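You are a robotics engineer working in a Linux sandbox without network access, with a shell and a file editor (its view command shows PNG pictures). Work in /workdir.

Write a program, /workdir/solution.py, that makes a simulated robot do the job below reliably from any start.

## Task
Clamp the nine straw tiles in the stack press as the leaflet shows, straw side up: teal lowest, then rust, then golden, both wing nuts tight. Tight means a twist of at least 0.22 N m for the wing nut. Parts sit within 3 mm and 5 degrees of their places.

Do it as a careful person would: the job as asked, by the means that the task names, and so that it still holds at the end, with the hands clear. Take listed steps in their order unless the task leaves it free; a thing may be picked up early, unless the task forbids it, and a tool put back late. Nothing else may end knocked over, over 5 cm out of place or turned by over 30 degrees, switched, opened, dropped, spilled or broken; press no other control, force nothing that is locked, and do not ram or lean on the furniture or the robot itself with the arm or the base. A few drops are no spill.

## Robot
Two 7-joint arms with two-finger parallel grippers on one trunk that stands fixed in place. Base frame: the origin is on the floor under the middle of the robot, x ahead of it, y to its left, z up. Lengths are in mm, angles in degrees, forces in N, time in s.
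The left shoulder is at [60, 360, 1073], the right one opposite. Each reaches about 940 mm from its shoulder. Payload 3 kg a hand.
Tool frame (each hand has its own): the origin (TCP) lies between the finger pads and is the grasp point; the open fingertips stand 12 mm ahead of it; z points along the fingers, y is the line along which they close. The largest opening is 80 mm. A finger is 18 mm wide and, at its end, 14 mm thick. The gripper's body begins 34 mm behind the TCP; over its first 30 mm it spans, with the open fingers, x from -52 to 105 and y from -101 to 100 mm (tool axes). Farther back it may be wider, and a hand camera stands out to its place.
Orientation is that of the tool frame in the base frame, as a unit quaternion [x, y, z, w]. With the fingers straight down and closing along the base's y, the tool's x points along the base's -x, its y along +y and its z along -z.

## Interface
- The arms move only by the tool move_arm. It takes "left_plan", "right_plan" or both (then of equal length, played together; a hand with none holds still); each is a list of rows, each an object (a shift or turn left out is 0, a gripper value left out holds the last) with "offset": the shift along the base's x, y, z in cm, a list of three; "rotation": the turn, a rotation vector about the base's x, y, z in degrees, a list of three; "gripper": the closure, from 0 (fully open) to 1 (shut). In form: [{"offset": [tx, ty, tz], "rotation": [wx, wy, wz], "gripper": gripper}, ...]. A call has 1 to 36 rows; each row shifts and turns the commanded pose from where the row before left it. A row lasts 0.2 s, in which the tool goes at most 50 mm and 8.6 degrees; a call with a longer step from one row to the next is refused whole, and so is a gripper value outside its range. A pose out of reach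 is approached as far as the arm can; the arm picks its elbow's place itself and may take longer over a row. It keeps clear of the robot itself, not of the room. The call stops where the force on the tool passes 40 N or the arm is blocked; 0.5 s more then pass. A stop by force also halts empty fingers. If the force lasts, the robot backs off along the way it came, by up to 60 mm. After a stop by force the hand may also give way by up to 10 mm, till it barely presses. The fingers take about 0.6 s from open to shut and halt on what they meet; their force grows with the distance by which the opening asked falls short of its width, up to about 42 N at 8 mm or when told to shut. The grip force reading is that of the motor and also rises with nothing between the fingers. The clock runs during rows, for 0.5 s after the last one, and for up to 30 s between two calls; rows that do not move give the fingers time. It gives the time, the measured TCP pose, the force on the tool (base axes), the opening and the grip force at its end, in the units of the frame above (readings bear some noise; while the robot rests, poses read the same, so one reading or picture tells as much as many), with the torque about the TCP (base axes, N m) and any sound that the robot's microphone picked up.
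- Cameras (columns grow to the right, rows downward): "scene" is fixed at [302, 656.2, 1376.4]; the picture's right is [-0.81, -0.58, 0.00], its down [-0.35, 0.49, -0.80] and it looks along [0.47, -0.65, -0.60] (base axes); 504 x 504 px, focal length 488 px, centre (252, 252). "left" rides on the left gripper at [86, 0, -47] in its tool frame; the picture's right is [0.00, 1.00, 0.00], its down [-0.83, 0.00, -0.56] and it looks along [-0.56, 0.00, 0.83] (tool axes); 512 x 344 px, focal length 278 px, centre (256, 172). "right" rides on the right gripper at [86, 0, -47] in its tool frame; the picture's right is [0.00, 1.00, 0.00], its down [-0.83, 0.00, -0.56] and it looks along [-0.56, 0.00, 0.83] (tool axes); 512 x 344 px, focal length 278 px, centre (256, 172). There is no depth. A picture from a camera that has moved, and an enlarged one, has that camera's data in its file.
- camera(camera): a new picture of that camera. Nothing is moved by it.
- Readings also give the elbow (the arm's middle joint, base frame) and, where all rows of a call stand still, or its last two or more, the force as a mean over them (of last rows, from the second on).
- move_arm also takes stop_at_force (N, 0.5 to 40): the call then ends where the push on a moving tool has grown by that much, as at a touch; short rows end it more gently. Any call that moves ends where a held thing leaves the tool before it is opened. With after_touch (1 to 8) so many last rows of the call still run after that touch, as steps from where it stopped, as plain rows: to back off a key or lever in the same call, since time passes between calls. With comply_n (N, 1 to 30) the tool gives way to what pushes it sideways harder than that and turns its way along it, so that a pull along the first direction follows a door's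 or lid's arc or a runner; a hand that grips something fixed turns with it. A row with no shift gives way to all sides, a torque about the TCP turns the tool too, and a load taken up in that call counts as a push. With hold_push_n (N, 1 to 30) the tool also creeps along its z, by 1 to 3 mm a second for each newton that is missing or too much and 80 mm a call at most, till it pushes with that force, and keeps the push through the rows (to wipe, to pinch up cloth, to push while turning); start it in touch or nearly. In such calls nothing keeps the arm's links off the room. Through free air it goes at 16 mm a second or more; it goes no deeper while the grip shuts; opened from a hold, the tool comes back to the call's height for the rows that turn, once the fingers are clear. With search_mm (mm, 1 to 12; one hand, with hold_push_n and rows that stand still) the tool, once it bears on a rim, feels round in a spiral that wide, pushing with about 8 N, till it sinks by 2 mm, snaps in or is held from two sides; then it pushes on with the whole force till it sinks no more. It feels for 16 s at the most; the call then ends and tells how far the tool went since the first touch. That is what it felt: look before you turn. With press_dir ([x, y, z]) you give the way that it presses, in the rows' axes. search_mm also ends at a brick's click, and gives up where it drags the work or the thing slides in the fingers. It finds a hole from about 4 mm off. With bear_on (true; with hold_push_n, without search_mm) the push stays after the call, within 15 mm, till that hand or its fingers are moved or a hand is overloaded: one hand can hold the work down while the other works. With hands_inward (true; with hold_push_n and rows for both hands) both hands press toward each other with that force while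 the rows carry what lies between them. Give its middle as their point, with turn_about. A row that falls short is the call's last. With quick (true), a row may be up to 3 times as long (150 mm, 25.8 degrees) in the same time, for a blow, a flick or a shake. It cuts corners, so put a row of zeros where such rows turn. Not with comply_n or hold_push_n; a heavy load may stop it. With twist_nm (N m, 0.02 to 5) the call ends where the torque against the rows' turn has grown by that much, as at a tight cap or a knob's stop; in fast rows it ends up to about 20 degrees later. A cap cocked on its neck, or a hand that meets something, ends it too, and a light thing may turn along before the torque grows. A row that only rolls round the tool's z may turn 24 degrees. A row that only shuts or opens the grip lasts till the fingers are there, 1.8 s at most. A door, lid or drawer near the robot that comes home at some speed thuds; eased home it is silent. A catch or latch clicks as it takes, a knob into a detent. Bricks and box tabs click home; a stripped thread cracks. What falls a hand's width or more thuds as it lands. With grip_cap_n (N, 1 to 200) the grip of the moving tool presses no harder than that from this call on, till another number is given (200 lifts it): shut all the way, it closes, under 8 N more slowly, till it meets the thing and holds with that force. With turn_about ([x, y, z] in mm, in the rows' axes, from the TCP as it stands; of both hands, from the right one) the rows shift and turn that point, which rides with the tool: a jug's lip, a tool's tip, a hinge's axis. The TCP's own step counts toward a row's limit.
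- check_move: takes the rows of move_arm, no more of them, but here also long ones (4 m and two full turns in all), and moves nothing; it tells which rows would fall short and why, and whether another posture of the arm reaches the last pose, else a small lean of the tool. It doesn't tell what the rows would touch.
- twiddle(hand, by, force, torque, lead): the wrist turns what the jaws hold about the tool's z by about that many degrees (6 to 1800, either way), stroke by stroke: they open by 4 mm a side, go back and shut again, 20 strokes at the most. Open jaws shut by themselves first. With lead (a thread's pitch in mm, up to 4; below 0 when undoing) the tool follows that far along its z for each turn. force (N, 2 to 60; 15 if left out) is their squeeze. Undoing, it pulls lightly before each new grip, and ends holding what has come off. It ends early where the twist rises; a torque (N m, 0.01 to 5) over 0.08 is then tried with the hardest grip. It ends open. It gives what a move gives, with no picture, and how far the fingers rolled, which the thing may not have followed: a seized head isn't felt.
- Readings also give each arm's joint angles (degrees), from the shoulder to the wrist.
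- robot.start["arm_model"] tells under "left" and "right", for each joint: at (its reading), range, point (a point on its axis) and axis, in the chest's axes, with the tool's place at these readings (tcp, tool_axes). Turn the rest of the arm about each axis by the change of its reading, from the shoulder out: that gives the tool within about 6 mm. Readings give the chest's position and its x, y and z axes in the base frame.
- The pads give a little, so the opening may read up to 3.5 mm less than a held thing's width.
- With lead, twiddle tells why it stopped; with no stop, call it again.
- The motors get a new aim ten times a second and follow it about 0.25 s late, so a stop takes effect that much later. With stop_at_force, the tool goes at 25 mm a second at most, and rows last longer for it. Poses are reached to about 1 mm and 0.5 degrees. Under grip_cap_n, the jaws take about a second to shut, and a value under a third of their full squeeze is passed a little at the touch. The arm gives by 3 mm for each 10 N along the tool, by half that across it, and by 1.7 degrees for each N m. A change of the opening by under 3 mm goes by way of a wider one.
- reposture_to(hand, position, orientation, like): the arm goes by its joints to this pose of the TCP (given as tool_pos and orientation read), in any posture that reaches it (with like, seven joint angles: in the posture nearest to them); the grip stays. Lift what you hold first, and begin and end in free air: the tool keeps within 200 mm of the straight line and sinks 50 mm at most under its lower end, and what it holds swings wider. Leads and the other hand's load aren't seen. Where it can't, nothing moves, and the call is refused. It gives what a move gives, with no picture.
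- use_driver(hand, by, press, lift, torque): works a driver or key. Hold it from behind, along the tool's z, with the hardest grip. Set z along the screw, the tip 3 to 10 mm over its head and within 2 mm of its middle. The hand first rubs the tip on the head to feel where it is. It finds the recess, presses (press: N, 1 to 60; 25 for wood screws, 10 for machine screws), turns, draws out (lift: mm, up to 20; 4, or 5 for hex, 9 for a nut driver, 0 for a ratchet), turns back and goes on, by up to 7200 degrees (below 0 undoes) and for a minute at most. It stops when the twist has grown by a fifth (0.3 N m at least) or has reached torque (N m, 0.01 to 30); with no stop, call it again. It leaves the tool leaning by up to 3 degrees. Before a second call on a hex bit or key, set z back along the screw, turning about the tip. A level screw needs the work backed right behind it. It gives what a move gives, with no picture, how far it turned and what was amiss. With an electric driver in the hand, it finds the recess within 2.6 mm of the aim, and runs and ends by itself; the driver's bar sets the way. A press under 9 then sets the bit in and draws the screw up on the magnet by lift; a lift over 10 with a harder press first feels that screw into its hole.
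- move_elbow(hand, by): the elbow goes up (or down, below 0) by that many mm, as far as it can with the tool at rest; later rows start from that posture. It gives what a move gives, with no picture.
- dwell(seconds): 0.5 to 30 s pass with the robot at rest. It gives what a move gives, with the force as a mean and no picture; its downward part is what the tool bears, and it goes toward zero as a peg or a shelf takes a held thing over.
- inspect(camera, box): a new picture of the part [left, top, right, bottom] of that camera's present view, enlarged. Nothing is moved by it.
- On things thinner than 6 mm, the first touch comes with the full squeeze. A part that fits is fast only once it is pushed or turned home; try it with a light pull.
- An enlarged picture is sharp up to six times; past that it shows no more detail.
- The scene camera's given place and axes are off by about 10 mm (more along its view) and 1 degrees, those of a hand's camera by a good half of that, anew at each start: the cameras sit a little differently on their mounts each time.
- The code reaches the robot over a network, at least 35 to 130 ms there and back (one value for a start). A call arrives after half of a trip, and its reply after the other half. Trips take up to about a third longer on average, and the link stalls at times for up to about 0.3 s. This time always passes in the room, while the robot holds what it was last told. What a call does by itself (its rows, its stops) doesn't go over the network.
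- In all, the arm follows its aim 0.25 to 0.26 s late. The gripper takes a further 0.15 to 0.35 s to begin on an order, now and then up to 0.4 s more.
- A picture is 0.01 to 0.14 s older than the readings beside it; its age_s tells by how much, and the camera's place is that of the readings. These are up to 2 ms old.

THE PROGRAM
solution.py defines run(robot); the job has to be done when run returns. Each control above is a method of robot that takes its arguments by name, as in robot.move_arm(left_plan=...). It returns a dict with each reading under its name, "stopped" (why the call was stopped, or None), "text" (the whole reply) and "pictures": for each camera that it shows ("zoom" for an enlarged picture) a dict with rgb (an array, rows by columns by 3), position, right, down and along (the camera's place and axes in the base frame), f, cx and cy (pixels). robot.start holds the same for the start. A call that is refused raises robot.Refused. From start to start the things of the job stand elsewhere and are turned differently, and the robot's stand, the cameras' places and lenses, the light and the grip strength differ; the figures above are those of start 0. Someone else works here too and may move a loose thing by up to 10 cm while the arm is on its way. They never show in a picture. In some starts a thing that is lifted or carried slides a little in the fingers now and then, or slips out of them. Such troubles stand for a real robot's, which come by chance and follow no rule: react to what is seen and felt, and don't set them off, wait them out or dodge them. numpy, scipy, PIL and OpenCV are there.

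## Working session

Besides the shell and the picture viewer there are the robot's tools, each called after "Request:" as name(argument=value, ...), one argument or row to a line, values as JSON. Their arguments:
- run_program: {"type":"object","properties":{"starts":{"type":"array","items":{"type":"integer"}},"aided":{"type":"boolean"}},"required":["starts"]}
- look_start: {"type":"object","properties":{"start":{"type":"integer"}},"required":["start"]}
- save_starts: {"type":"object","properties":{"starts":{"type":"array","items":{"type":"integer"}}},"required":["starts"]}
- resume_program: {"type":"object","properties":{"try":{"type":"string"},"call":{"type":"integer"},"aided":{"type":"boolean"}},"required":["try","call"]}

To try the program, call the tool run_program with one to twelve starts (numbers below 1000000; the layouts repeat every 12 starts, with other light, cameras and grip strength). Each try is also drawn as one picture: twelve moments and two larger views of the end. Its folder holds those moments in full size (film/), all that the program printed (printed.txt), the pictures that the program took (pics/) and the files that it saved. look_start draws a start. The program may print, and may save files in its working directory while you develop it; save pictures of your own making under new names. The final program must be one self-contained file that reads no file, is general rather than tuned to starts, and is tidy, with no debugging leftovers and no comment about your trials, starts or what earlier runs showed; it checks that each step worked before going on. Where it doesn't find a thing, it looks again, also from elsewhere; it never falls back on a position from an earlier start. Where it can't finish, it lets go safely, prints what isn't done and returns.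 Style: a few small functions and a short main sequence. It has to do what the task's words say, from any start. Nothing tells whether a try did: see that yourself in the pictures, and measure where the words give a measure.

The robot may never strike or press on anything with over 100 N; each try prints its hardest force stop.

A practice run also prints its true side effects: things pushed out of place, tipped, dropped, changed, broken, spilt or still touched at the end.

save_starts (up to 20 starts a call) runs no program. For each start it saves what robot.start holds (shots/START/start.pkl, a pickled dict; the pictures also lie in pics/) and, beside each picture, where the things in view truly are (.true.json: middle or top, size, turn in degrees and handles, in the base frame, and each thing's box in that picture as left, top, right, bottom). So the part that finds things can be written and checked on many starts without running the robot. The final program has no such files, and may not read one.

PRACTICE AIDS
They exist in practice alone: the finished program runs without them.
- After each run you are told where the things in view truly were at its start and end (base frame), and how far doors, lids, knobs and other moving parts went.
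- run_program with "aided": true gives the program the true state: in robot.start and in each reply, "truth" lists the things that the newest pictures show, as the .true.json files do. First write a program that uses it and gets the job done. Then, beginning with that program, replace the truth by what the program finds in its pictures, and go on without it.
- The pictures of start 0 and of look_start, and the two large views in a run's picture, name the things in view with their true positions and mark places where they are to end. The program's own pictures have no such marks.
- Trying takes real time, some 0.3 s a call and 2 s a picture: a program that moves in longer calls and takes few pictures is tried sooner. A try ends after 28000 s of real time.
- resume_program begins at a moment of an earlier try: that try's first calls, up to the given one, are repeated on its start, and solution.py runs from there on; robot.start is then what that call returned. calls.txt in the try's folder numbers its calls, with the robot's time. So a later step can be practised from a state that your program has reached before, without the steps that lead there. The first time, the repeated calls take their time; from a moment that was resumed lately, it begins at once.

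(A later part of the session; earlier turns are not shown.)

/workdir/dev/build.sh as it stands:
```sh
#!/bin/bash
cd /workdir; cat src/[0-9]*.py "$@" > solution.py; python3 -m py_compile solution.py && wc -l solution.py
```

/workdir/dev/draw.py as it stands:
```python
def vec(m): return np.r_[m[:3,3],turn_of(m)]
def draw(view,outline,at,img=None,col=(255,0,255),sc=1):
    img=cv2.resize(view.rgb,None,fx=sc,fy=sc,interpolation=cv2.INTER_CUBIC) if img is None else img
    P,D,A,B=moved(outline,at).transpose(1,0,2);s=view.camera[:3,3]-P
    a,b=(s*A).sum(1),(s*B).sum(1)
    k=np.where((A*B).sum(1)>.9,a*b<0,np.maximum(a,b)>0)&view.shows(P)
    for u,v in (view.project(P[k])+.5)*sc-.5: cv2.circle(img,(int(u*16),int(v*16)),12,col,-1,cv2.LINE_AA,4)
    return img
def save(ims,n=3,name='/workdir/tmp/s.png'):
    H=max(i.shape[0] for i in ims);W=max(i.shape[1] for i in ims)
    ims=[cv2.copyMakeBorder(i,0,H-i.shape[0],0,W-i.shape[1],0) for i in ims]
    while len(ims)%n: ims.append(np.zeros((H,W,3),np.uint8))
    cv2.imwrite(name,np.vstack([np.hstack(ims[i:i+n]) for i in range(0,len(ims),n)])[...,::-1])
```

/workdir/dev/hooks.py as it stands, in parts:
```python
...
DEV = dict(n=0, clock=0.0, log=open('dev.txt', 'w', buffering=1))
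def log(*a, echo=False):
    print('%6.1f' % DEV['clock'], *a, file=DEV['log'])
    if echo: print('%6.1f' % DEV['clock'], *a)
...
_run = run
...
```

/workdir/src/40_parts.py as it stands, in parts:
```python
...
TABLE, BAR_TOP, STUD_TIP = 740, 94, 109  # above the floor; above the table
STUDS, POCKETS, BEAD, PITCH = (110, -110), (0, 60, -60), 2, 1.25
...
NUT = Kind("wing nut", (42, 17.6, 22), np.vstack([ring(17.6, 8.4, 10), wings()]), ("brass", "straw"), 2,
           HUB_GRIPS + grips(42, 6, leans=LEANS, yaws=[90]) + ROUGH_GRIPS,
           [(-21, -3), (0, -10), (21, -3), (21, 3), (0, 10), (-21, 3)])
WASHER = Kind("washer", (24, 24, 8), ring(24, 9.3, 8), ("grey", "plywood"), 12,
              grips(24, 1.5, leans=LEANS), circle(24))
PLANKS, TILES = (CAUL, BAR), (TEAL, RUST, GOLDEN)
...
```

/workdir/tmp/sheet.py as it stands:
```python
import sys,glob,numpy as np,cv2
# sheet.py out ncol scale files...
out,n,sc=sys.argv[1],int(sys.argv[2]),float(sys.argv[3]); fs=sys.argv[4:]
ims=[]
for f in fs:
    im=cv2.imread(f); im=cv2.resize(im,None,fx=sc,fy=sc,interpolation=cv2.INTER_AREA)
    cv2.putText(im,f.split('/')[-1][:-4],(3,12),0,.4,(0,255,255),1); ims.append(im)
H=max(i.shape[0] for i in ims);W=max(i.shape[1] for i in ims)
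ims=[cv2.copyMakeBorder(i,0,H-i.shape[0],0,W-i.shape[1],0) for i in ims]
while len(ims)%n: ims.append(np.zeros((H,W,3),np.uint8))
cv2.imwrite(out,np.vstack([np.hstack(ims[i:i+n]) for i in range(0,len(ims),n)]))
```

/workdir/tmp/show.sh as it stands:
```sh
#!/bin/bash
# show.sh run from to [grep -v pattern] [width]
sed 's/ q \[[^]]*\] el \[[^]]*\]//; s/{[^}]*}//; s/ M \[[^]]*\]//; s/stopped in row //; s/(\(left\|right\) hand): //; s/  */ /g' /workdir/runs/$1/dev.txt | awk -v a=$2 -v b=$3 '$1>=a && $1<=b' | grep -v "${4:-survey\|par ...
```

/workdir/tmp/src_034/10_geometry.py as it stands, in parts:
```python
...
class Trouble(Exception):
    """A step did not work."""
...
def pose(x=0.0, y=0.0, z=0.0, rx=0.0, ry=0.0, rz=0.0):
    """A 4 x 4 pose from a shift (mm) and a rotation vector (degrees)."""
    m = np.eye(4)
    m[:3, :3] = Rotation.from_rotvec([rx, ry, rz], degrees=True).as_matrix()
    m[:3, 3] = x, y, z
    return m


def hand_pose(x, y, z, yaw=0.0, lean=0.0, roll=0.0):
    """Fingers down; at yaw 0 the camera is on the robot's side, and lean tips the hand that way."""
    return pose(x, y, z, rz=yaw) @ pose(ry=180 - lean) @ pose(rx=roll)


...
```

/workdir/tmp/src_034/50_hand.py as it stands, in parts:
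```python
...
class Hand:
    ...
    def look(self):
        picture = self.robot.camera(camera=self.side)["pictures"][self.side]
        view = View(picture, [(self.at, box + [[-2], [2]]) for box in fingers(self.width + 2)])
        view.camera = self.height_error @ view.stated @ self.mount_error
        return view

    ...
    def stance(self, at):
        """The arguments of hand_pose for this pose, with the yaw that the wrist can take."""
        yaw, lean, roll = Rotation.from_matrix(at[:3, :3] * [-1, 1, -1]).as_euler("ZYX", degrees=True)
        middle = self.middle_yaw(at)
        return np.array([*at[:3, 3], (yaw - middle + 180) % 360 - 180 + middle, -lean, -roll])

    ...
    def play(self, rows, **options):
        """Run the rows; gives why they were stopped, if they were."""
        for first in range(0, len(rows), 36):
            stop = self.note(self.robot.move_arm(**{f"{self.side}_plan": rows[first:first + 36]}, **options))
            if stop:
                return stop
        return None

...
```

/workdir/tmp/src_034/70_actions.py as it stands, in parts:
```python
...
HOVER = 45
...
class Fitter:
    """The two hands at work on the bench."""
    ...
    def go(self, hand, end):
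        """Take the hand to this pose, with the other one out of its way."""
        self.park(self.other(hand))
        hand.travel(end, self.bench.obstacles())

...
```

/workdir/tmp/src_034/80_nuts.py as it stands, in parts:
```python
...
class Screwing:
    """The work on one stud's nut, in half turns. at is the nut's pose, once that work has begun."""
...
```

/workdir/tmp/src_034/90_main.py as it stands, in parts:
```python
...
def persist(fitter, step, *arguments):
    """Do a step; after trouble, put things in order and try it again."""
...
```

```bash
cd /workdir; grep -H "left the tool" runs/0[23]?_start*/dev.txt | grep -v "TROUBLE\|SOUND" | sed 's/runs.//; s/.dev.txt: */ /; s/ w .*row/ row/; s/(.*//; s/  */ /g' | while read r t rest; do k=$(awk -v t=$t '$1<=t && ($2=="carry" || $2=="relay")' runs/$r/dev.txt | tail -1 | sed 's/  */ /g; s/\[ /[/' | awk '{print $1,$3,$4,$6,$7,$8}'); echo "$r $t $(echo $rest | cut -c1-52) | $k"; done | tail -32; tmp/show.sh 034_start83 588 680 "park\|survey\|set_width" 130 | head -24
```

```text
023_start27 1299.7 r aim.go 20 [638.5 -44. 870.4 64. 0.1 0.1] row 7 | 1281.8 wing nut 4 [628.4 -30.6
024_start110 660.2 l set_down.go 12 [598.5 61.4 791.9 -8.2 10.1 0.2] ro | 647.1 wing nut 11 [773.3 22.3
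024_start110 876.7 l take.rise 6 [599.8 63.8 800. -75.3 -0. -0. ] row 6 | 867.5 wing nut 8 [600.5 62.4
024_start110 969.4 l set_down.go 18 [ 771.1 21. 886.2 -167.9 -44.4 -0.1 | 951.9 toppled wing left 10 [597.3
024_start24 251.0 r aim.go 19 [ 883.5 -378.1 899.2 152.6 -14.8 0.5] ro | 240.7 teal tile 24 [891. -405.5
024_start24 334.9 r take.rise 6 [585.3 175.9 798.5 88.7 0.2 -0.3] row  | 327.5 caul right [587.2 176. 754.
026_start44 712.0 r aim.go 27 [ 793.3 -360.7 900.5 -36.7 15.3 0.1] row | 699.2 golden tile 12 [793.1 -425.
026_start45 227.4 l aim.go 16 [ 642.4 -205.2 881.4 -56.6 25.1 0.6] row | 216.3 teal tile 17 [607.2 -261.9
026_start45 405.1 r aim.go 17 [ 751.6 -134.5 911.3 -5. 24.7 -0.5] row  | 390.6 teal tile 18 [744.1 -309.9
026_start53 251.4 r take.rise 6 [ 923.5 -375.4 802.9 169.4 -34.9 0.1]  | 241.9 teal tile 132 [923.9 -375.1
026_start54 656.5 r aim.go 30 [ 757.2 -169. 890.5 33.8 14.9 0.2] row 2 | 640.9 golden tile 13 [751.3 -428.4
026_start67 407.1 r set_down.go 7 [ 600.1 -298.9 767.6 85.6 -4.7 -0.1] | 385.0 rust tile 10 [666.6 -391.6
029_start111 145.8 l take.rise 6 [602.8 375. 801.1 -73.6 -10.2 -0.2] ro | 136.3 caul left [602.8 374.9 755.5
029_start111 558.0 l stand_up.go 23 [659. -16. 856.3 -94.1 5.9 -0.3] ro | 542.3 toppled wing left 9 [588.7
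029_start111 962.1 l set_down.go 18 [ 774.6 -7. 879.1 -171.5 -70.7 1.3] | 941.2 toppled wing left 9 [594.2
029_start111 1459.1 l set_down.bear_down 18 {'hold_push_n': 3, 'press_di | 1429.1 toppled wing left 9 [563.4
029_start207 376.2 r turn_over.travel 17 [ 615.5 -225.5 965.5 14.2 0.4  | 362.4 upturned tile -34 [600.8 -118.4
029_start207 940.4 r step.go 10 [719.7 -49. 845.8 79.4 0.2 -0. ] row 10 | 929.9 teal tile 4 [600.8 -119.6
029_start62 356.1 l take.rise 6 [619.7 376.9 800.3 -92.3 -0.2 -0.2] ro | 346.5 caul left [620.8 378. 754.2
034_start102 360.7 l take.rise 6 [586.9 -59.1 769.3 -54.3 10. 0.3] row  | 350.5 toppled wing left 45 [587.8
034_start102 729.6 r set_down.bear_down 18 {'hold_push_n': 3, 'press_di | 712.9 toppled wing right 58 [642.8
034_start102 916.0 l set_down.bear_down 18 {'hold_push_n': 3, 'press_di | 889.9 toppled wing left 9 [563.5
034_start107 171.9 l aim.go 19 [632.9 316.8 889.7 -87. 0.1 0.1] row 9 | 158.1 caul left [606.4 373.6 753.9
034_start107 526.1 l stand_up.go 26 [ 697.4 30.7 888. -100.5 3.5 -0.1]  | 512.3 toppled wing left 9 [585.3
034_start118 572.0 l set_down.bear_down 18 {'hold_push_n': 3, 'press_di | 547.4 toppled wing left 9 [600.
034_start118 728.3 l set_down.bear_down 18 {'hold_push_n': 3, 'press_di | 706.5 toppled wing left 17 [632.6
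034_start118 791.6 l take.rise 6 [600.4 120.3 800. -64.2 0.3 0.2] row 6 | 780.9 wing nut 4 [600.5 119.6
034_start80 804.9 l take.rise 6 [689.1 143.8 799.4 -61.3 -0.1 0.2] row | 794.4 washer left [689. 144.4 753.5
034_start82 646.2 l aim.go 16 [703. -74.5 842.8 -91.2 5. 0.3] row 12 | 633.1 golden tile 10 [594.3 -223.1
034_start83 457.6 r aim.go 13 [773.5 -63. 887. 98.3 0.1 -0.2] row 12 | 447.3 rust tile 9 [750.4 -211.3
034_start83 599.6 l set_down.go 3 [600.2 120.3 768. -81.7 0.1 -0.2] ro | 527.4 upturned tile -33 [768.7 -46.7
034_start84 1169.0 r take.rise 6 [692.9 -53.9 805.7 3. 20.1 -0. ] row 6 | 1158.8 wing nut 118 [693.1 -53.7
 590.7 l turn_over.settle 17 [ 619.7 249. 1000.4 0.1 -0.2 -0.1] w 46.9 F [0.1 0.2 0.1] 
 598.3 l set_down.go 17 [600.3 118.7 790. -81.8 0.3 0.2] w 46.9 F [ 0.1 -0.4 -0.1] 
 599.6 l set_down.go 3 [600.2 120.3 768. -81.7 0.1 -0.2] w 35.9 F [-0.1 -0.1 -1.1] 3 the held thing left the tool; the commanded p
 599.6 TROUBLE the left hand was stopped (3 the held thing left the tool; the commanded pose is now the measured one)
 603.1 l recover.rise 6 [599.6 119.8 812.4 -81.8 0.1 -0.2] w 45.6 F [ 0.4 -0.2 -0.1] 
 609.3 STEP 44 -60
 624.2 r approach.go 23 [599.8 119.8 802.4 98.4 -0.1 0.2] w 58.2 F [0.2 0.5 0.2] 
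 624.2 fit 70 approach.refit change [1.8, 0.93, -0.61, -0.01, -0.0, 0.07] share 1.00 at [601. 122. 739.4 -0. -0. 8.2]
 624.2 fit 71 approach.refit change [1.8, 0.95, -0.63, -0.01, -0.0, 0.07] share 1.00 at [601. 122.1 739.4 -0. -0. 8.2]
 624.2 carry rust tile right 8 [601. 122. 754.9 98.2 -0. 0. ] [776.8 -53.2 799.5 98.1 -0. -0. ]
 625.6 r take.settle 4 [601.1 122.7 768.5 98.3 -0.2 -0.1] w 58.2 F [ 0.3 0.1 -0.3] 
 628.0 r take.move 9 [600.9 121.5 753.8 97.9 0.2 -0.5] w 58.2 F [-0.1 0. -0.2] 
 629.1 r take.settle 3 [601.1 121.2 755.4 98.3 -0. 0.3] w 58.2 F [-0.2 0.4 0.3] 
 630.3 r take.settle 3 [601.4 122.7 755.4 98.3 -0. 0.3] w 58.2 F [-0.3 0.1 -0. ] 
 631.5 r take.settle 3 [600.9 122.4 755. 98.3 -0. 0.3] w 58.2 F [0.1 0.2 0.2] 
 633.2 r take.shut_on 4 [600.9 122.4 754.9 98.3 -0. 0.3] w 47.0 F [-0. -0.2 0. ] 
 635.0 r take.rise 6 [600.3 121.3 799.5 98.3 -0. 0.3] w 47.0 F [-0.1 -0.3 -0.3] 
 638.6 r aim.go 15 [775.8 -53.3 844.3 97.9 -0. 0.2] w 47.0 F [ 0.4 -0.5 -0.3] 
 638.6 fit 72 check_load.refit change [0.77, 0.13, 0.68, 0.08, -0.04, -0.2] share 0.97 at [775.7 -52.9 829.5 -0. -0.1 97.7]
 638.6 fit 73 check_load.refit change [0.79, 0.13, 0.7, 0.08, -0.11, -0.2] share 0.97 at [775.7 -52.9 829.5 0. -0.1 97.7]
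 638.6 fit 74 measure_stack.refit change [-0.67, -0.7, 0.08, 0.0, -0.0, 0.1] share 0.81 at [769.1 5.7 740.1 0. 0. 98.2]
 638.6 fit 75 measure_stack.refit change [-0.66, -0.71, 0.01, 0.0, -0.0, 0.11] share 0.79 at [769.1 5.7 740. 0. 0. 98.2]
 640.1 r aim.settle 4 [778.5 -53. 804.1 98.4 0. -0.2] w 47.0 F [ 0. -0.1 -0.4] 
 641.3 r aim.settle 3 [777.8 -52.1 805.2 98.4 0. -0.2] w 47.0 F [ 0.1 0. -0.1] 
```

```bash
cd /workdir && cat > dev/y.py <<'E'

def main(robot):
    n = int(os.getcwd().split('start')[-1])
    if not 400 <= n < 500: return _run(robot)
    rng = np.random.default_rng(n); done = {}; kinds = PLANKS if n >= 450 else (WASHER, NUT)
    aim = Fitter.aim
    def dropping(F, h, place):
        kind = h.load.kind; key = (kind.name, round(place[0, 3] / 50), round(place[2, 3] / 5))
        if kind in kinds and key not in done:
            done[key] = 1
            entry = STUD_TIP + 4 - place[2, 3]
            end = h.stance(pose(z=max(HOVER, entry + 10)) @ F.base @ place @ inv(h.load.at))
            f = min(1, rng.uniform(0.3 if kind in PLANKS else 0.6, 1.25)); s = h.stance(h.at) * (1 - f) + end * f; s[2] = end[2] + 8 * (kind in PLANKS)
            F.go(h, hand_pose(*s)); h.play([{'gripper': 0}] + [{}] * 8); h.asked = 80; h.load = None
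            log('DROP', kind.name, '%.2f' % f, echo=True); h.look(); DEV['limit'] = DEV['clock'] + 450
            raise Trouble('dropped')
        DEV['limit'] = DEV['clock'] + 450
        return aim(F, h, place)
    Fitter.aim = dropping; DEV['troubles'] = 99
    global clamp
    def clamp(F):
        for x in STUDS: persist(F, Screwing(F, x).start)
    _run(robot)
DEV['main'] = main
E
dev/build.sh dev/hooks.py dev/y.py
```

```text
1549 solution.py
```

Request:
run_program(
  starts=[400,401,402,403,404,405,451,452,454,455,456,457],
)

```text
start 400: the program ran to its end; ended at 1897 s after 914 calls; force stops 0; side effects: none; picture: runs/036_start400/film.png
truly, at the start (base frame, mm): iron press base middle [794.0, -28.0, 795.0], turned -73.0 degrees; teal straw tile middle [738.0, -324.0, 745.0], turned -86.0 degrees; teal straw tile middle [614.0, -174.0, 745.0], turned -111.0 degrees; teal straw tile middle [832.0, -387.0, 745.0], turned -99.0 degrees; beaded caul middle [639.0, 324.0, 747.0], turned -83.0 degrees; rust straw tile middle [589.0, -288.0, 745.0], turned -83.0 degrees; rust straw tile middle [757.0, -224.0, 745.0], turned -75.0 degrees; rust straw tile middle [817.0, -313.0, 745.0], turned -67.0 degrees; beaded caul middle [783.0, 299.0, 747.0], turned -116.0 degrees; golden straw tile middle [869.0, -216.0, 745.0], turned -107.0 degrees; golden straw tile middle [681.0, -255.0, 745.0], turned -98.0 degrees; golden straw tile middle [762.0, -413.0, 745.0], turned -92.0 degrees; dark pressure bar middle [939.0, 297.0, 749.0], turned -76.0 degrees; thick washer middle [659.0, 89.0, 744.0], turned -80.0 degrees; thick washer middle [619.0, 0.0, 744.0], turned -124.0 degrees; wing nut middle [679.0, -40.0, 751.0], turned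 -81.0 degrees
truly, at the end (base frame, mm): iron press base middle [797.0, -36.0, 795.0], turned -72.0 degrees; teal straw tile middle [778.0, 22.0, 767.0], turned 17.0 degrees; beaded caul middle [796.0, -36.0, 779.0], turned -72.0 degrees; rust straw tile middle [778.0, 21.0, 789.0], turned 18.0 degrees; beaded caul middle [798.0, -36.0, 801.0], turned -72.0 degrees; dark pressure bar middle [796.0, -35.0, 825.0], turned -72.0 degrees; thick washer middle [831.0, -140.0, 838.0], turned 67.0 degrees; thick washer middle [763.0, 70.0, 838.0], turned -66.0 degrees; wing nut middle [679.0, -40.0, 751.0], turned -81.0 degrees; wing nut middle [783.0, 26.0, 841.0], turned -1.0 degrees
1024.5 DROP washer 0.73
1289.0 DROP washer 1.00
1443.0 DROP wing nut 1.00
OVERTIME

start 401: the program ran to its end; ended at 1581 s after 753 calls; force stops 0; side effects: none; picture: runs/036_start401/film.png
truly, at the start (base frame, mm): iron press base middle [781.0, -14.0, 795.0], turned -98.0 degrees; teal straw tile middle [767.0, -321.0, 745.0], turned -84.0 degrees; teal straw tile middle [597.0, -134.0, 745.0], turned -89.0 degrees; teal straw tile middle [941.0, -378.0, 745.0], turned -100.0 degrees; beaded caul middle [658.0, 316.0, 747.0], turned -82.0 degrees; rust straw tile middle [679.0, -401.0, 745.0], turned -66.0 degrees; rust straw tile middle [734.0, -214.0, 745.0], turned -92.0 degrees; rust straw tile middle [841.0, -352.0, 745.0], turned -98.0 degrees; beaded caul middle [755.0, 270.0, 747.0], turned -93.0 degrees; golden straw tile middle [809.0, -202.0, 745.0], turned -100.0 degrees; golden straw tile middle [646.0, -310.0, 745.0], turned -107.0 degrees; golden straw tile middle [759.0, -437.0, 745.0], turned -86.0 degrees; dark pressure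 bar middle [839.0, 290.0, 749.0], turned -91.0 degrees; thick washer middle [643.0, 127.0, 744.0], turned -57.0 degrees; thick washer middle [627.0, 68.0, 744.0], turned -118.0 degrees; wing nut middle [676.0, -14.0, 751.0], turned -97.0 degrees
truly, at the end (base frame, mm): iron press base middle [781.0, -14.0, 795.0], turned -98.0 degrees; teal straw tile middle [789.0, 46.0, 767.0], turned -8.0 degrees; teal straw tile middle [781.0, -14.0, 767.0], turned 172.0 degrees; teal straw tile middle [773.0, -74.0, 767.0], turned 172.0 degrees; beaded caul middle [781.0, -14.0, 779.0], turned -98.0 degrees; rust straw tile middle [782.0, -15.0, 789.0], turned 82.0 degrees; rust straw tile middle [773.0, -74.0, 789.0], turned -98.0 degrees; rust straw tile middle [790.0, 45.0, 789.0], turned -8.0 degrees; beaded caul middle [780.0, -14.0, 801.0], turned 82.0 degrees; golden straw tile middle [771.0, -74.0, 811.0], turned -98.0 degrees; dark pressure bar middle [781.0, -14.0, 825.0], turned -98.0 degrees; thick washer middle [796.0, 95.0, 838.0], turned 20.0 degrees; thick washer middle [766.0, -122.0, 838.0], turned -151.0 degrees; wing nut middle [796.0, 95.0, 858.0], turned -135.0 degrees; wing nut middle [766.0, -123.0, 857.0], turned -3.0 degrees; crank wheel middle [670.0, 560.0, 760.0], turned -90.0 degrees
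 832.3 DROP washer 1.00
1092.7 DROP wing nut 0.64
1531.9 DROP wing nut 1.00
The nine tiles are in the press, and both wing nuts are tight.

start 402: the program ran to its end; ended at 1949 s after 942 calls; force stops 0; side effects: none; picture: runs/036_start402/film.png
truly, at the start (base frame, mm): iron press base middle [773.0, -26.0, 795.0], turned -78.0 degrees; teal straw tile middle [757.0, -309.0, 745.0], turned -105.0 degrees; teal straw tile middle [625.0, -189.0, 745.0], turned -109.0 degrees; teal straw tile middle [840.0, -424.0, 745.0], turned -99.0 degrees; beaded caul middle [652.0, 267.0, 747.0], turned -83.0 degrees; rust straw tile middle [654.0, -389.0, 745.0], turned -87.0 degrees; rust straw tile middle [743.0, -227.0, 745.0], turned -73.0 degrees; rust straw tile middle [870.0, -322.0, 745.0], turned -100.0 degrees; beaded caul middle [762.0, 279.0, 747.0], turned -85.0 degrees; golden straw tile middle [828.0, -227.0, 745.0], turned -74.0 degrees; golden straw tile middle [652.0, -303.0, 745.0], turned -105.0 degrees; golden straw tile middle [753.0, -431.0, 745.0], turned -57.0 degrees; dark pressure bar middle [879.0, 322.0, 749.0], turned -88.0 degrees; thick washer middle [668.0, 107.0, 744.0], turned -88.0 degrees; thick washer middle [670.0, 19.0, 744.0], turned -71.0 degrees; wing nut middle [622.0, -2.0, 751.0], turned -70.0 degrees
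truly, at the end (base frame, mm): iron press base middle [773.0, -26.0, 795.0], turned -78.0 degrees; teal straw tile middle [773.0, -26.0, 767.0], turned 102.0 degrees; teal straw tile middle [760.0, 33.0, 767.0], turned -78.0 degrees; beaded caul middle [773.0, -26.0, 779.0], turned -78.0 degrees; rust straw tile middle [773.0, -27.0, 789.0], turned -168.0 degrees; rust straw tile middle [760.0, 32.0, 789.0], turned 12.0 degrees; beaded caul middle [773.0, -25.0, 801.0], turned -78.0 degrees; dark pressure bar middle [773.0, -26.0, 825.0], turned -78.0 degrees; thick washer middle [750.0, 82.0, 838.0], turned -146.0 degrees; thick washer middle [796.0, -134.0, 838.0], turned 8.0 degrees; wing nut middle [796.0, -133.0, 857.0], turned -5.0 degrees; wing nut middle [750.0, 82.0, 859.0], turned -137.0 degrees
1100.2 DROP washer 0.77
1277.9 DROP washer 1.00
1438.4 DROP wing nut 0.76
1533.9 DROP wing nut 0.80
The nine tiles are in the press, and both wing nuts are tight.

start 403: the program ran to its end; ended at 1387 s after 689 calls; force stops 0; side effects: none; picture: runs/036_start403/film.png
truly, at the start (base frame, mm): iron press base middle [754.0, -15.0, 795.0], turned -95.0 degrees; teal straw tile middle [752.0, -296.0, 745.0], turned -98.0 degrees; teal straw tile middle [673.0, -217.0, 745.0], turned -82.0 degrees; teal straw tile middle [925.0, -363.0, 745.0], turned -113.0 degrees; beaded caul middle [651.0, 302.0, 747.0], turned -84.0 degrees; rust straw tile middle [666.0, -392.0, 745.0], turned -69.0 degrees; rust straw tile middle [746.0, -203.0, 745.0], turned -79.0 degrees; rust straw tile middle [829.0, -347.0, 745.0], turned -108.0 degrees; beaded caul middle [744.0, 344.0, 747.0], turned -92.0 degrees; golden straw tile middle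 [826.0, -251.0, 745.0], turned -87.0 degrees; golden straw tile middle [594.0, -218.0, 745.0], turned -94.0 degrees; golden straw tile middle [737.0, -390.0, 745.0], turned -89.0 degrees; dark pressure bar middle [909.0, 298.0, 749.0], turned -75.0 degrees; thick washer middle [604.0, 67.0, 744.0], turned -100.0 degrees; thick washer middle [652.0, 26.0, 744.0], turned -84.0 degrees; wing nut middle [638.0, -40.0, 751.0], turned -99.0 degrees
truly, at the end (base frame, mm): iron press base middle [754.0, -15.0, 795.0], turned -95.0 degrees; teal straw tile middle [760.0, 44.0, 767.0], turned -95.0 degrees; teal straw tile middle [755.0, -15.0, 767.0], turned -5.0 degrees; teal straw tile middle [750.0, -75.0, 767.0], turned 175.0 degrees; beaded caul middle [755.0, -16.0, 779.0], turned -95.0 degrees; rust straw tile middle [755.0, -16.0, 789.0], turned -5.0 degrees; beaded caul middle [754.0, -14.0, 801.0], turned -95.0 degrees; golden straw tile middle [748.0, -74.0, 811.0], turned -5.0 degrees; golden straw tile middle [753.0, -15.0, 811.0], turned -95.0 degrees; golden straw tile middle [759.0, 45.0, 811.0], turned -5.0 degrees; dark pressure bar middle [754.0, -15.0, 825.0], turned -95.0 degrees; thick washer middle [165.0, 19.0, 50.0], turned -106.0 degrees; thick washer middle [764.0, 95.0, 838.0], turned -120.0 degrees; wing nut middle [638.0, -40.0, 751.0], turned -99.0 degrees; wing nut middle [597.0, -100.0, 751.0], turned -69.0 degrees; crank wheel middle [670.0, 560.0, 760.0], turned -90.0 degrees
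 851.6 DROP washer 0.72
 935.9 DROP washer 1.00
OVERTIME

start 404: the program ran to its end; ended at 2130 s after 1047 calls; force stops 0; side effects: stack nut1 on the floor; picture: runs/036_start404/film.png
truly, at the start (base frame, mm): iron press base middle [776.0, -37.0, 795.0], turned -101.0 degrees; teal straw tile middle [738.0, -313.0, 745.0], turned -90.0 degrees; teal straw tile middle [610.0, -206.0, 745.0], turned -92.0 degrees; teal straw tile middle [927.0, -352.0, 745.0], turned -47.0 degrees; beaded caul middle [615.0, 319.0, 747.0], turned -82.0 degrees; rust straw tile middle [587.0, -401.0, 745.0], turned -93.0 degrees; rust straw tile middle [752.0, -220.0, 745.0], turned -93.0 degrees; rust straw tile middle [909.0, -232.0, 745.0], turned -68.0 degrees; beaded caul middle [722.0, 335.0, 747.0], turned -95.0 degrees; golden straw tile middle [831.0, -228.0, 745.0], turned -76.0 degrees; golden straw tile middle [621.0, -326.0, 745.0], turned -76.0 degrees; golden straw tile middle [795.0, -427.0, 745.0], turned -56.0 degrees; dark pressure bar middle [843.0, 263.0, 749.0], turned -90.0 degrees; thick washer middle [690.0, 144.0, 744.0], turned -64.0 degrees; thick washer middle [650.0, -63.0, 744.0], turned -106.0 degrees; wing nut middle [620.0, 24.0, 751.0], turned -106.0 degrees
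truly, at the end (base frame, mm): iron press base middle [775.0, -37.0, 795.0], turned -101.0 degrees; teal straw tile middle [787.0, 22.0, 767.0], turned -101.0 degrees; teal straw tile middle [775.0, -37.0, 767.0], turned -101.0 degrees; teal straw tile middle [764.0, -96.0, 767.0], turned -101.0 degrees; beaded caul middle [774.0, -37.0, 779.0], turned -101.0 degrees; rust straw tile middle [774.0, -37.0, 789.0], turned -101.0 degrees; rust straw tile middle [786.0, 22.0, 789.0], turned -101.0 degrees; rust straw tile middle [762.0, -97.0, 789.0], turned 169.0 degrees; beaded caul middle [775.0, -36.0, 801.0], turned -101.0 degrees; golden straw tile middle [763.0, -95.0, 811.0], turned -101.0 degrees; golden straw tile middle [774.0, -37.0, 811.0], turned -11.0 degrees; golden straw tile middle [785.0, 22.0, 811.0], turned 79.0 degrees; dark pressure bar middle [775.0, -38.0, 825.0], turned -101.0 degrees; thick washer middle [795.0, 70.0, 838.0], turned -93.0 degrees; thick washer middle [755.0, -146.0, 838.0], turned -62.0 degrees; wing nut middle [450.0, -57.0, 9.0], turned -20.0 degrees
 864.9 DROP washer 0.80
1039.0 DROP washer 0.89
1205.7 DROP wing nut 0.80
1385.8 DROP wing nut 0.96
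OVERTIME

start 405: the program ran to its end; ended at 1190 s after 625 calls; force stops 0; side effects: none; picture: runs/036_start405/film.png
truly, at the start (base frame, mm): iron press base middle [776.0, -17.0, 795.0], turned -97.0 degrees; teal straw tile middle [762.0, -311.0, 745.0], turned -93.0 degrees; teal straw tile middle [611.0, -186.0, 745.0], turned -70.0 degrees; teal straw tile middle [909.0, -321.0, 745.0], turned -63.0 degrees; beaded caul middle [674.0, 269.0, 747.0], turned -91.0 degrees; rust straw tile middle [617.0, -406.0, 745.0], turned -125.0 degrees; rust straw tile middle [732.0, -215.0, 745.0], turned -115.0 degrees; rust straw tile middle [834.0, -321.0, 745.0], turned -90.0 degrees; beaded caul middle [752.0, 320.0, 747.0], turned -90.0 degrees; golden straw tile middle [890.0, -186.0, 745.0], turned -118.0 degrees; golden straw tile middle [677.0, -311.0, 745.0], turned -90.0 degrees; golden straw tile middle [798.0, -428.0, 745.0], turned -59.0 degrees; dark pressure bar middle [856.0, 325.0, 749.0], turned -102.0 degrees; thick washer middle [601.0, 42.0, 744.0], turned -58.0 degrees; thick washer middle [657.0, 81.0, 744.0], turned -116.0 degrees; wing nut middle [649.0, -28.0, 751.0], turned -110.0 degrees
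truly, at the end (base frame, mm): iron press base middle [776.0, -17.0, 795.0], turned -97.0 degrees; teal straw tile middle [768.0, -76.0, 767.0], turned -7.0 degrees; teal straw tile middle [776.0, -17.0, 767.0], turned -7.0 degrees; teal straw tile middle [784.0, 43.0, 767.0], turned -7.0 degrees; beaded caul middle [776.0, -16.0, 779.0], turned 83.0 degrees; rust straw tile middle [775.0, -16.0, 789.0], turned -7.0 degrees; rust straw tile middle [767.0, -75.0, 789.0], turned -97.0 degrees; rust straw tile middle [784.0, 44.0, 789.0], turned -8.0 degrees; beaded caul middle [776.0, -17.0, 801.0], turned -97.0 degrees; golden straw tile middle [775.0, -17.0, 811.0], turned -97.0 degrees; dark pressure bar middle [777.0, -16.0, 825.0], turned 83.0 degrees; thick washer middle [790.0, 92.0, 838.0], turned -67.0 degrees; thick washer middle [762.0, -125.0, 838.0], turned -103.0 degrees; wing nut middle [790.0, 92.0, 858.0], turned 48.0 degrees; wing nut middle [762.0, -126.0, 857.0], turned 177.0 degrees
 828.3 DROP washer 1.00
 994.8 DROP washer 0.73
1075.2 DROP wing nut 1.00
1143.8 DROP wing nut 1.00
The nine tiles are in the press, and both wing nuts are tight.

start 451: the program ran to its end; ended at 1017 s after 500 calls; force stops 0; side effects: none; picture: runs/036_start451/film.png
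truly, at the start (base frame, mm): iron press base middle [754.0, -15.0, 795.0], turned -95.0 degrees; teal straw tile middle [752.0, -296.0, 745.0], turned -98.0 degrees; teal straw tile middle [673.0, -217.0, 745.0], turned -82.0 degrees; teal straw tile middle [925.0, -363.0, 745.0], turned -113.0 degrees; beaded caul middle [651.0, 301.0, 747.0], turned -84.0 degrees; rust straw tile middle [666.0, -392.0, 745.0], turned -69.0 degrees; rust straw tile middle [746.0, -204.0, 745.0], turned -79.0 degrees; rust straw tile middle [829.0, -348.0, 745.0], turned -108.0 degrees; beaded caul middle [744.0, 343.0, 747.0], turned -92.0 degrees; golden straw tile middle [826.0, -251.0, 745.0], turned -87.0 degrees; golden straw tile middle [593.0, -218.0, 745.0], turned -94.0 degrees; golden straw tile middle [737.0, -390.0, 745.0], turned -89.0 degrees; dark pressure bar middle [909.0, 298.0, 749.0], turned -75.0 degrees; thick washer middle [604.0, 67.0, 744.0], turned -100.0 degrees; thick washer middle [652.0, 26.0, 744.0], turned -84.0 degrees; wing nut middle [638.0, -40.0, 751.0], turned -99.0 degrees
truly, at the end (base frame, mm): iron press base middle [754.0, -15.0, 795.0], turned -95.0 degrees; teal straw tile middle [760.0, 45.0, 767.0], turned -95.0 degrees; teal straw tile middle [754.0, -15.0, 767.0], turned -5.0 degrees; teal straw tile middle [750.0, -75.0, 767.0], turned 176.0 degrees; beaded caul middle [646.0, 86.0, 753.0], turned -94.0 degrees; rust straw tile middle [756.0, -14.0, 789.0], turned -4.0 degrees; rust straw tile middle [751.0, -74.0, 789.0], turned -94.0 degrees; rust straw tile middle [760.0, 46.0, 789.0], turned -95.0 degrees; beaded caul middle [755.0, -15.0, 779.0], turned -95.0 degrees; golden straw tile middle [826.0, -251.0, 745.0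], turned -87.0 degrees; golden straw tile middle [593.0, -218.0, 745.0], turned -94.0 degrees; golden straw tile middle [737.0, -390.0, 745.0], turned -89.0 degrees; dark pressure bar middle [909.0, 298.0, 749.0], turned -75.0 degrees; thick washer middle [604.0, 67.0, 744.0], turned -100.0 degrees; wing nut middle [626.0, -41.0, 754.0], turned -86.0 degrees; wing nut middle [597.0, -100.0, 751.0], turned -69.0 degrees
 322.7 DROP caul 0.68
OVERTIME

start 452: the program ran to its end; ended at 745 s after 316 calls; force stops 0; side effects: none; picture: runs/036_start452/film.png
truly, at the start (base frame, mm): iron press base middle [776.0, -37.0, 795.0], turned -101.0 degrees; teal straw tile middle [738.0, -312.0, 745.0], turned -90.0 degrees; teal straw tile middle [610.0, -205.0, 745.0], turned -92.0 degrees; teal straw tile middle [927.0, -351.0, 745.0], turned -47.0 degrees; beaded caul middle [615.0, 319.0, 747.0], turned -82.0 degrees; rust straw tile middle [587.0, -401.0, 745.0], turned -93.0 degrees; rust straw tile middle [752.0, -219.0, 745.0], turned -93.0 degrees; rust straw tile middle [909.0, -231.0, 745.0], turned -68.0 degrees; beaded caul middle [722.0, 335.0, 747.0], turned -95.0 degrees; golden straw tile middle [831.0, -228.0, 745.0], turned -76.0 degrees; golden straw tile middle [622.0, -326.0, 745.0], turned -76.0 degrees; golden straw tile middle [795.0, -426.0, 745.0], turned -56.0 degrees; dark pressure bar middle [843.0, 264.0, 749.0], turned -90.0 degrees; thick washer middle [689.0, 144.0, 744.0], turned -64.0 degrees; thick washer middle [650.0, -63.0, 744.0], turned -106.0 degrees; wing nut middle [620.0, 24.0, 751.0], turned -106.0 degrees
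truly, at the end (base frame, mm): iron press base middle [773.0, -38.0, 795.0], turned -102.0 degrees; teal straw tile middle [786.0, 21.0, 767.0], turned -102.0 degrees; teal straw tile middle [774.0, -38.0, 767.0], turned -102.0 degrees; teal straw tile middle [761.0, -97.0, 767.0], turned 168.0 degrees; beaded caul middle [774.0, -38.0, 779.0], turned -102.0 degrees; rust straw tile middle [587.0, -401.0, 745.0], turned -93.0 degrees; rust straw tile middle [752.0, -219.0, 745.0], turned -93.0 degrees; rust straw tile middle [909.0, -231.0, 745.0], turned -68.0 degrees; beaded caul middle [600.0, 210.0, 747.0], turned -101.0 degrees; golden straw tile middle [831.0, -228.0, 745.0], turned -76.0 degrees; golden straw tile middle [622.0, -326.0, 745.0], turned -76.0 degrees; golden straw tile middle [795.0, -426.0, 745.0], turned -56.0 degrees; dark pressure bar middle [843.0, 264.0, 749.0], turned -90.0 degrees; thick washer middle [689.0, 144.0, 744.0], turned -64.0 degrees; thick washer middle [650.0, -63.0, 744.0], turned -106.0 degrees; wing nut middle [620.0, 24.0, 751.0], turned -106.0 degrees
 331.0 DROP caul 1.00
Not done: there is no room for the caul. The press is not clamped. Parts not on it: 2 x caul, 1 x pressure bar, 3 x rust tile, 3 x golden tile, 2 x wing nut, 2 x washer.

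start 454: the program ran to its end; ended at 1101 s after 564 calls; force stops 12, the hardest at 48 N; side effects: none; picture: runs/036_start454/film.png
truly, at the start (base frame, mm): iron press base middle [769.0, 15.0, 795.0], turned -87.0 degrees; teal straw tile middle [768.0, -310.0, 745.0], turned -92.0 degrees; teal straw tile middle [665.0, -165.0, 745.0], turned -93.0 degrees; teal straw tile middle [908.0, -370.0, 745.0], turned -122.0 degrees; beaded caul middle [601.0, 269.0, 747.0], turned -94.0 degrees; rust straw tile middle [633.0, -387.0, 745.0], turned -100.0 degrees; rust straw tile middle [737.0, -173.0, 745.0], turned -86.0 degrees; rust straw tile middle [833.0, -301.0, 745.0], turned -87.0 degrees; beaded caul middle [719.0, 312.0, 747.0], turned -98.0 degrees; golden straw tile middle [851.0, -196.0, 745.0], turned -91.0 degrees; golden straw tile middle [595.0, -223.0, 745.0], turned -97.0 degrees; golden straw tile middle [722.0, -384.0, 745.0], turned -64.0 degrees; dark pressure bar middle [835.0, 318.0, 749.0], turned -91.0 degrees; thick washer middle [662.0, 95.0, 744.0], turned -117.0 degrees; thick washer middle [632.0, 33.0, 744.0], turned -93.0 degrees; wing nut middle [654.0, -50.0, 751.0], turned -89.0 degrees
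truly, at the end (base frame, mm): iron press base middle [769.0, 15.0, 795.0], turned -87.0 degrees; teal straw tile middle [767.0, 75.0, 767.0], turned 3.0 degrees; teal straw tile middle [770.0, 15.0, 767.0], turned -87.0 degrees; beaded caul middle [686.0, -93.0, 783.0], turned -153.0 degrees; rust straw tile middle [772.0, -44.0, 810.0], turned 92.0 degrees; rust straw tile middle [769.0, 16.0, 789.0], turned -177.0 degrees; rust straw tile middle [766.0, 75.0, 789.0], turned -87.0 degrees; beaded caul middle [770.0, 16.0, 779.0], turned -87.0 degrees; golden straw tile middle [851.0, -196.0, 745.0], turned -91.0 degrees; golden straw tile middle [595.0, -223.0, 745.0], turned -97.0 degrees; golden straw tile middle [722.0, -384.0, 745.0], turned -64.0 degrees; dark pressure bar middle [835.0, 318.0, 749.0], turned -91.0 degrees; thick washer middle [662.0, 95.0, 744.0], turned -117.0 degrees; thick washer middle [630.0, 32.0, 744.0], turned -98.0 degrees; wing nut middle [574.0, -121.0, 754.0], turned -89.0 degrees; wing nut middle [571.0, -161.0, 748.0], turned 11.0 degrees
 292.6 DROP caul 0.41
Not done: the right hand was stopped (stopped in row 3 (right hand): the force on the tool passed its limit at 42 N (the readings are from after the stop); the commanded pose is now the measured one). The press is not clamped. Parts not on it: 1 x caul, 1 x pressure bar, 1 x rust tile, 3 x golden tile, 2 x wing nut, 2 x washer.

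start 455: the program ran to its end; ended at 461 s after 235 calls; force stops 0; side effects: none; picture: runs/036_start455/film.png
truly, at the start (base frame, mm): iron press base middle [769.0, 5.0, 795.0], turned -82.0 degrees; teal straw tile middle [761.0, -324.0, 745.0], turned -89.0 degrees; teal straw tile middle [665.0, -232.0, 745.0], turned -115.0 degrees; teal straw tile middle [910.0, -281.0, 745.0], turned -83.0 degrees; beaded caul middle [609.0, 313.0, 747.0], turned -88.0 degrees; rust straw tile middle [644.0, -420.0, 745.0], turned -76.0 degrees; rust straw tile middle [750.0, -238.0, 745.0], turned -63.0 degrees; rust straw tile middle [923.0, -199.0, 745.0], turned -54.0 degrees; beaded caul middle [740.0, 327.0, 747.0], turned -83.0 degrees; golden straw tile middle [834.0, -227.0, 745.0], turned -105.0 degrees; golden straw tile middle [624.0, -335.0, 745.0], turned -85.0 degrees; golden straw tile middle [838.0, -427.0, 745.0], turned -69.0 degrees; dark pressure bar middle [831.0, 345.0, 749.0], turned -88.0 degrees; thick washer middle [670.0, 122.0, 744.0], turned -71.0 degrees; thick washer middle [631.0, -52.0, 744.0], turned -98.0 degrees; wing nut middle [621.0, 2.0, 751.0], turned -91.0 degrees
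truly, at the end (base frame, mm): iron press base middle [769.0, 5.0, 795.0], turned -82.0 degrees; teal straw tile middle [769.0, 5.0, 767.0], turned -82.0 degrees; teal straw tile middle [778.0, -55.0, 767.0], turned -82.0 degrees; teal straw tile middle [760.0, 63.0, 767.0], turned 8.0 degrees; beaded caul middle [609.0, 313.0, 747.0], turned -88.0 degrees; rust straw tile middle [644.0, -420.0, 745.0], turned -76.0 degrees; rust straw tile middle [750.0, -238.0, 745.0], turned -63.0 degrees; rust straw tile middle [923.0, -199.0, 745.0], turned -54.0 degrees; beaded caul middle [791.0, 114.0, 790.0], turned -82.0 degrees; golden straw tile middle [834.0, -227.0, 745.0], turned -105.0 degrees; golden straw tile middle [624.0, -335.0, 745.0], turned -85.0 degrees; golden straw tile middle [838.0, -427.0, 745.0], turned -69.0 degrees; dark pressure bar middle [831.0, 345.0, 749.0], turned -88.0 degrees; thick washer middle [670.0, 122.0, 744.0], turned -71.0 degrees; thick washer middle [631.0, -52.0, 744.0], turned -98.0 degrees; wing nut middle [621.0, 2.0, 751.0], turned -91.0 degrees
 359.6 DROP caul 0.69
Not done: the place for the caul cannot be reached. The press is not clamped. Parts not on it: 2 x caul, 1 x pressure bar, 3 x rust tile, 3 x golden tile, 2 x wing nut, 2 x washer.

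start 456: the program ran to its end; ended at 503 s after 232 calls; force stops 0; side effects: none; picture: runs/036_start456/film.png
truly, at the start (base frame, mm): iron press base middle [776.0, -7.0, 795.0], turned -92.0 degrees; teal straw tile middle [756.0, -310.0, 745.0], turned -94.0 degrees; teal straw tile middle [618.0, -102.0, 745.0], turned -59.0 degrees; teal straw tile middle [880.0, -401.0, 745.0], turned -113.0 degrees; beaded caul middle [589.0, 235.0, 747.0], turned -92.0 degrees; rust straw tile middle [663.0, -387.0, 745.0], turned -67.0 degrees; rust straw tile middle [662.0, -229.0, 745.0], turned -114.0 degrees; rust straw tile middle [875.0, -321.0, 745.0], turned -51.0 degrees; beaded caul middle [731.0, 317.0, 747.0], turned -97.0 degrees; golden straw tile middle [846.0, -239.0, 745.0], turned -94.0 degrees; golden straw tile middle [748.0, -222.0, 745.0], turned -117.0 degrees; golden straw tile middle [749.0, -404.0, 745.0], turned -103.0 degrees; dark pressure bar middle [833.0, 302.0, 749.0], turned -91.0 degrees; thick washer middle [609.0, 70.0, 744.0], turned -81.0 degrees; thick washer middle [655.0, 54.0, 744.0], turned -91.0 degrees; wing nut middle [627.0, 3.0, 751.0], turned -104.0 degrees
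truly, at the end (base frame, mm): iron press base middle [776.0, -7.0, 795.0], turned -92.0 degrees; teal straw tile middle [779.0, 52.0, 767.0], turned -2.0 degrees; teal straw tile middle [777.0, -6.0, 767.0], turned -2.0 degrees; teal straw tile middle [773.0, -68.0, 767.0], turned 178.0 degrees; beaded caul middle [714.0, 63.0, 763.0], turned -88.0 degrees; rust straw tile middle [663.0, -387.0, 745.0], turned -67.0 degrees; rust straw tile middle [662.0, -229.0, 745.0], turned -114.0 degrees; rust straw tile middle [875.0, -321.0, 745.0], turned -51.0 degrees; beaded caul middle [731.0, 317.0, 747.0], turned -97.0 degrees; golden straw tile middle [846.0, -239.0, 745.0], turned -94.0 degrees; golden straw tile middle [748.0, -222.0, 745.0], turned -117.0 degrees; golden straw tile middle [749.0, -404.0, 745.0], turned -103.0 degrees; dark pressure bar middle [833.0, 302.0, 749.0], turned -91.0 degrees; thick washer middle [609.0, 70.0, 744.0], turned -81.0 degrees; thick washer middle [655.0, 54.0, 744.0], turned -91.0 degrees; wing nut middle [627.0, 3.0, 751.0], turned -104.0 degrees
 266.4 DROP caul 0.75
 396.0 DROP caul 0.73
Not done: there is no room for the caul. The press is not clamped. Parts not on it: 2 x caul, 1 x pressure bar, 3 x rust tile, 3 x golden tile, 2 x wing nut, 2 x washer.

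start 457: the program ran to its end; ended at 1179 s after 564 calls; force stops 0; side effects: none; picture: runs/036_start457/film.png
truly, at the start (base frame, mm): iron press base middle [773.0, -3.0, 795.0], turned -83.0 degrees; teal straw tile middle [761.0, -302.0, 745.0], turned -77.0 degrees; teal straw tile middle [618.0, -214.0, 745.0], turned -95.0 degrees; teal straw tile middle [900.0, -414.0, 745.0], turned -87.0 degrees; beaded caul middle [651.0, 263.0, 747.0], turned -86.0 degrees; rust straw tile middle [654.0, -428.0, 745.0], turned -87.0 degrees; rust straw tile middle [712.0, -196.0, 745.0], turned -94.0 degrees; rust straw tile middle [835.0, -324.0, 745.0], turned -87.0 degrees; beaded caul middle [747.0, 291.0, 747.0], turned -83.0 degrees; golden straw tile middle [791.0, -204.0, 745.0], turned -78.0 degrees; golden straw tile middle [634.0, -317.0, 745.0], turned -112.0 degrees; golden straw tile middle [755.0, -401.0, 745.0], turned -93.0 degrees; dark pressure bar middle [895.0, 284.0, 749.0], turned -76.0 degrees; thick washer middle [593.0, 58.0, 744.0], turned -97.0 degrees; thick washer middle [676.0, -45.0, 744.0], turned -84.0 degrees; wing nut middle [629.0, -16.0, 751.0], turned -79.0 degrees
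truly, at the end (base frame, mm): iron press base middle [773.0, -3.0, 795.0], turned -83.0 degrees; teal straw tile middle [765.0, 58.0, 767.0], turned 7.0 degrees; teal straw tile middle [773.0, -2.0, 767.0], turned 7.0 degrees; beaded caul middle [772.0, -2.0, 779.0], turned -83.0 degrees; rust straw tile middle [779.0, -61.0, 789.0], turned 97.0 degrees; rust straw tile middle [771.0, -2.0, 789.0], turned -173.0 degrees; rust straw tile middle [764.0, 58.0, 789.0], turned 7.0 degrees; beaded caul middle [858.0, 107.0, 754.0], turned -89.0 degrees; golden straw tile middle [791.0, -204.0, 745.0], turned -78.0 degrees; golden straw tile middle [634.0, -317.0, 745.0], turned -112.0 degrees; golden straw tile middle [755.0, -401.0, 745.0], turned -93.0 degrees; dark pressure bar middle [896.0, 285.0, 749.0], turned -76.0 degrees; thick washer middle [593.0, 58.0, 744.0], turned -97.0 degrees; thick washer middle [676.0, -45.0, 744.0], turned -84.0 degrees; wing nut middle [629.0, -16.0, 751.0], turned -79.0 degrees; wing nut middle [654.0, -150.0, 751.0], turned -70.0 degrees
 301.5 DROP caul 0.66
 386.2 DROP caul 1.00
OVERTIME
```

```bash
cd /workdir && cp -r src tmp/src_036; for s in 451 452 454 455 456 457; do echo == $s; grep "TROUBLE\|put right\|DROP\| drag \|FALLEN\|carry caul\|relay caul" runs/036_start$s/dev.txt | sed -n '/DROP/,$p' | grep -v "TROUBLE dropped" | sed 's/  */ /g; s/\.[0-9]*//g' | cut -c1-88 | head -9; done; python3 tmp/sheet.py tmp/s.png 3 0.75 $(for s in 451 452 454 455 456 457; do ls runs/036_start$s/film/*.png | tail -1; done); ls runs/036_start451/film | tail -3
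```

```text
== 451
 322 DROP caul 0
 381 FALLEN? caul 37
 399 carry caul left 10 [746 403 754 -92 0 -0 ] [760 44 785 -94 -0 -0 ]
 641 FALLEN? caul 78
 641 TROUBLE no caul was found
 702 FALLEN? caul 79
 702 TROUBLE no caul was found
 763 FALLEN? caul 80
 763 TROUBLE no caul was found
== 452
 331 DROP caul 1
 385 FALLEN? caul 39
 385 put right caul [776 -35 770 0 0 79]
 407 carry caul right 12 [ 763 -101 786 79 -9 -0] [ 763 -102 785 79 -9 -0]
 417 TROUBLE the right hand did not get where it should (stopped in row 4 (right hand): 
 473 FALLEN? caul 42
 494 carry caul left 22 [727 395 754 -95 0 -0 ] [ 786 22 786 -100 0 -2 ]
 627 TROUBLE the caul does not go down
 694 FALLEN? caul 53
== 454
 292 DROP caul 0
 313 carry caul left 10 [727 371 754 -98 -0 0 ] [765 74 785 -86 -0 -0 ]
 522 TROUBLE the right hand was stopped (stopped in row 2 (right hand): the force on the
 576 TROUBLE the right hand was stopped (stopped in row 2 (right hand): the force on the
 626 TROUBLE the right hand was stopped (stopped in row 3 (right hand): the force on the
 676 TROUBLE the right hand was stopped (stopped in row 3 (right hand): the force on the
 725 TROUBLE the right hand was stopped (stopped in row 3 (right hand): the force on the
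 777 TROUBLE the right hand was stopped (stopped in row 3 (right hand): the force on the
 829 TROUBLE the right hand was stopped (stopped in row 3 (right hand): the force on the
== 455
 359 DROP caul 0
 368 TROUBLE the place for the caul cannot be reached
 376 TROUBLE the place for the caul cannot be reached
 385 TROUBLE the place for the caul cannot be reached
 393 TROUBLE the place for the caul cannot be reached
 402 TROUBLE the place for the caul cannot be reached
 410 TROUBLE the place for the caul cannot be reached
 419 TROUBLE the place for the caul cannot be reached
 427 TROUBLE the place for the caul cannot be reached
== 456
 266 DROP caul 0
 326 FALLEN? caul 37
 326 put right caul [727 56 757 -23 -20 90 ]
 344 carry caul right 36 [721 -26 775 100 15 28 ] [721 -27 776 100 15 27 ]
 379 carry caul right 50 [596 163 755 88 -10 0 ] [774 -85 788 88 -10 -4]
 396 DROP caul 0
 452 FALLEN? caul 44
 452 put right caul [717 62 755 -20 -16 91 ]
 471 carry caul right 20 [712 17 772 83 -20 24] [712 17 773 83 -21 24]
== 457
 301 DROP caul 0
 352 FALLEN? caul 39
 369 carry caul left 40 [645 333 754 -86 -0 -0 ] [762 66 788 -82 0 -4 ]
 386 DROP caul 1
 441 FALLEN? caul 44
 441 put right caul [773 -2 771 -1 -1 97]
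 462 carry caul right 31 [782 -71 786 97 -0 1] [782 -71 786 97 -0 1]
 539 FALLEN? caul 47
 561 carry caul right 21 [610 170 754 97 -0 0 ] [781 -72 786 97 -0 -0 ]
09_770s.png
10_904s.png
11_1017s.png
```

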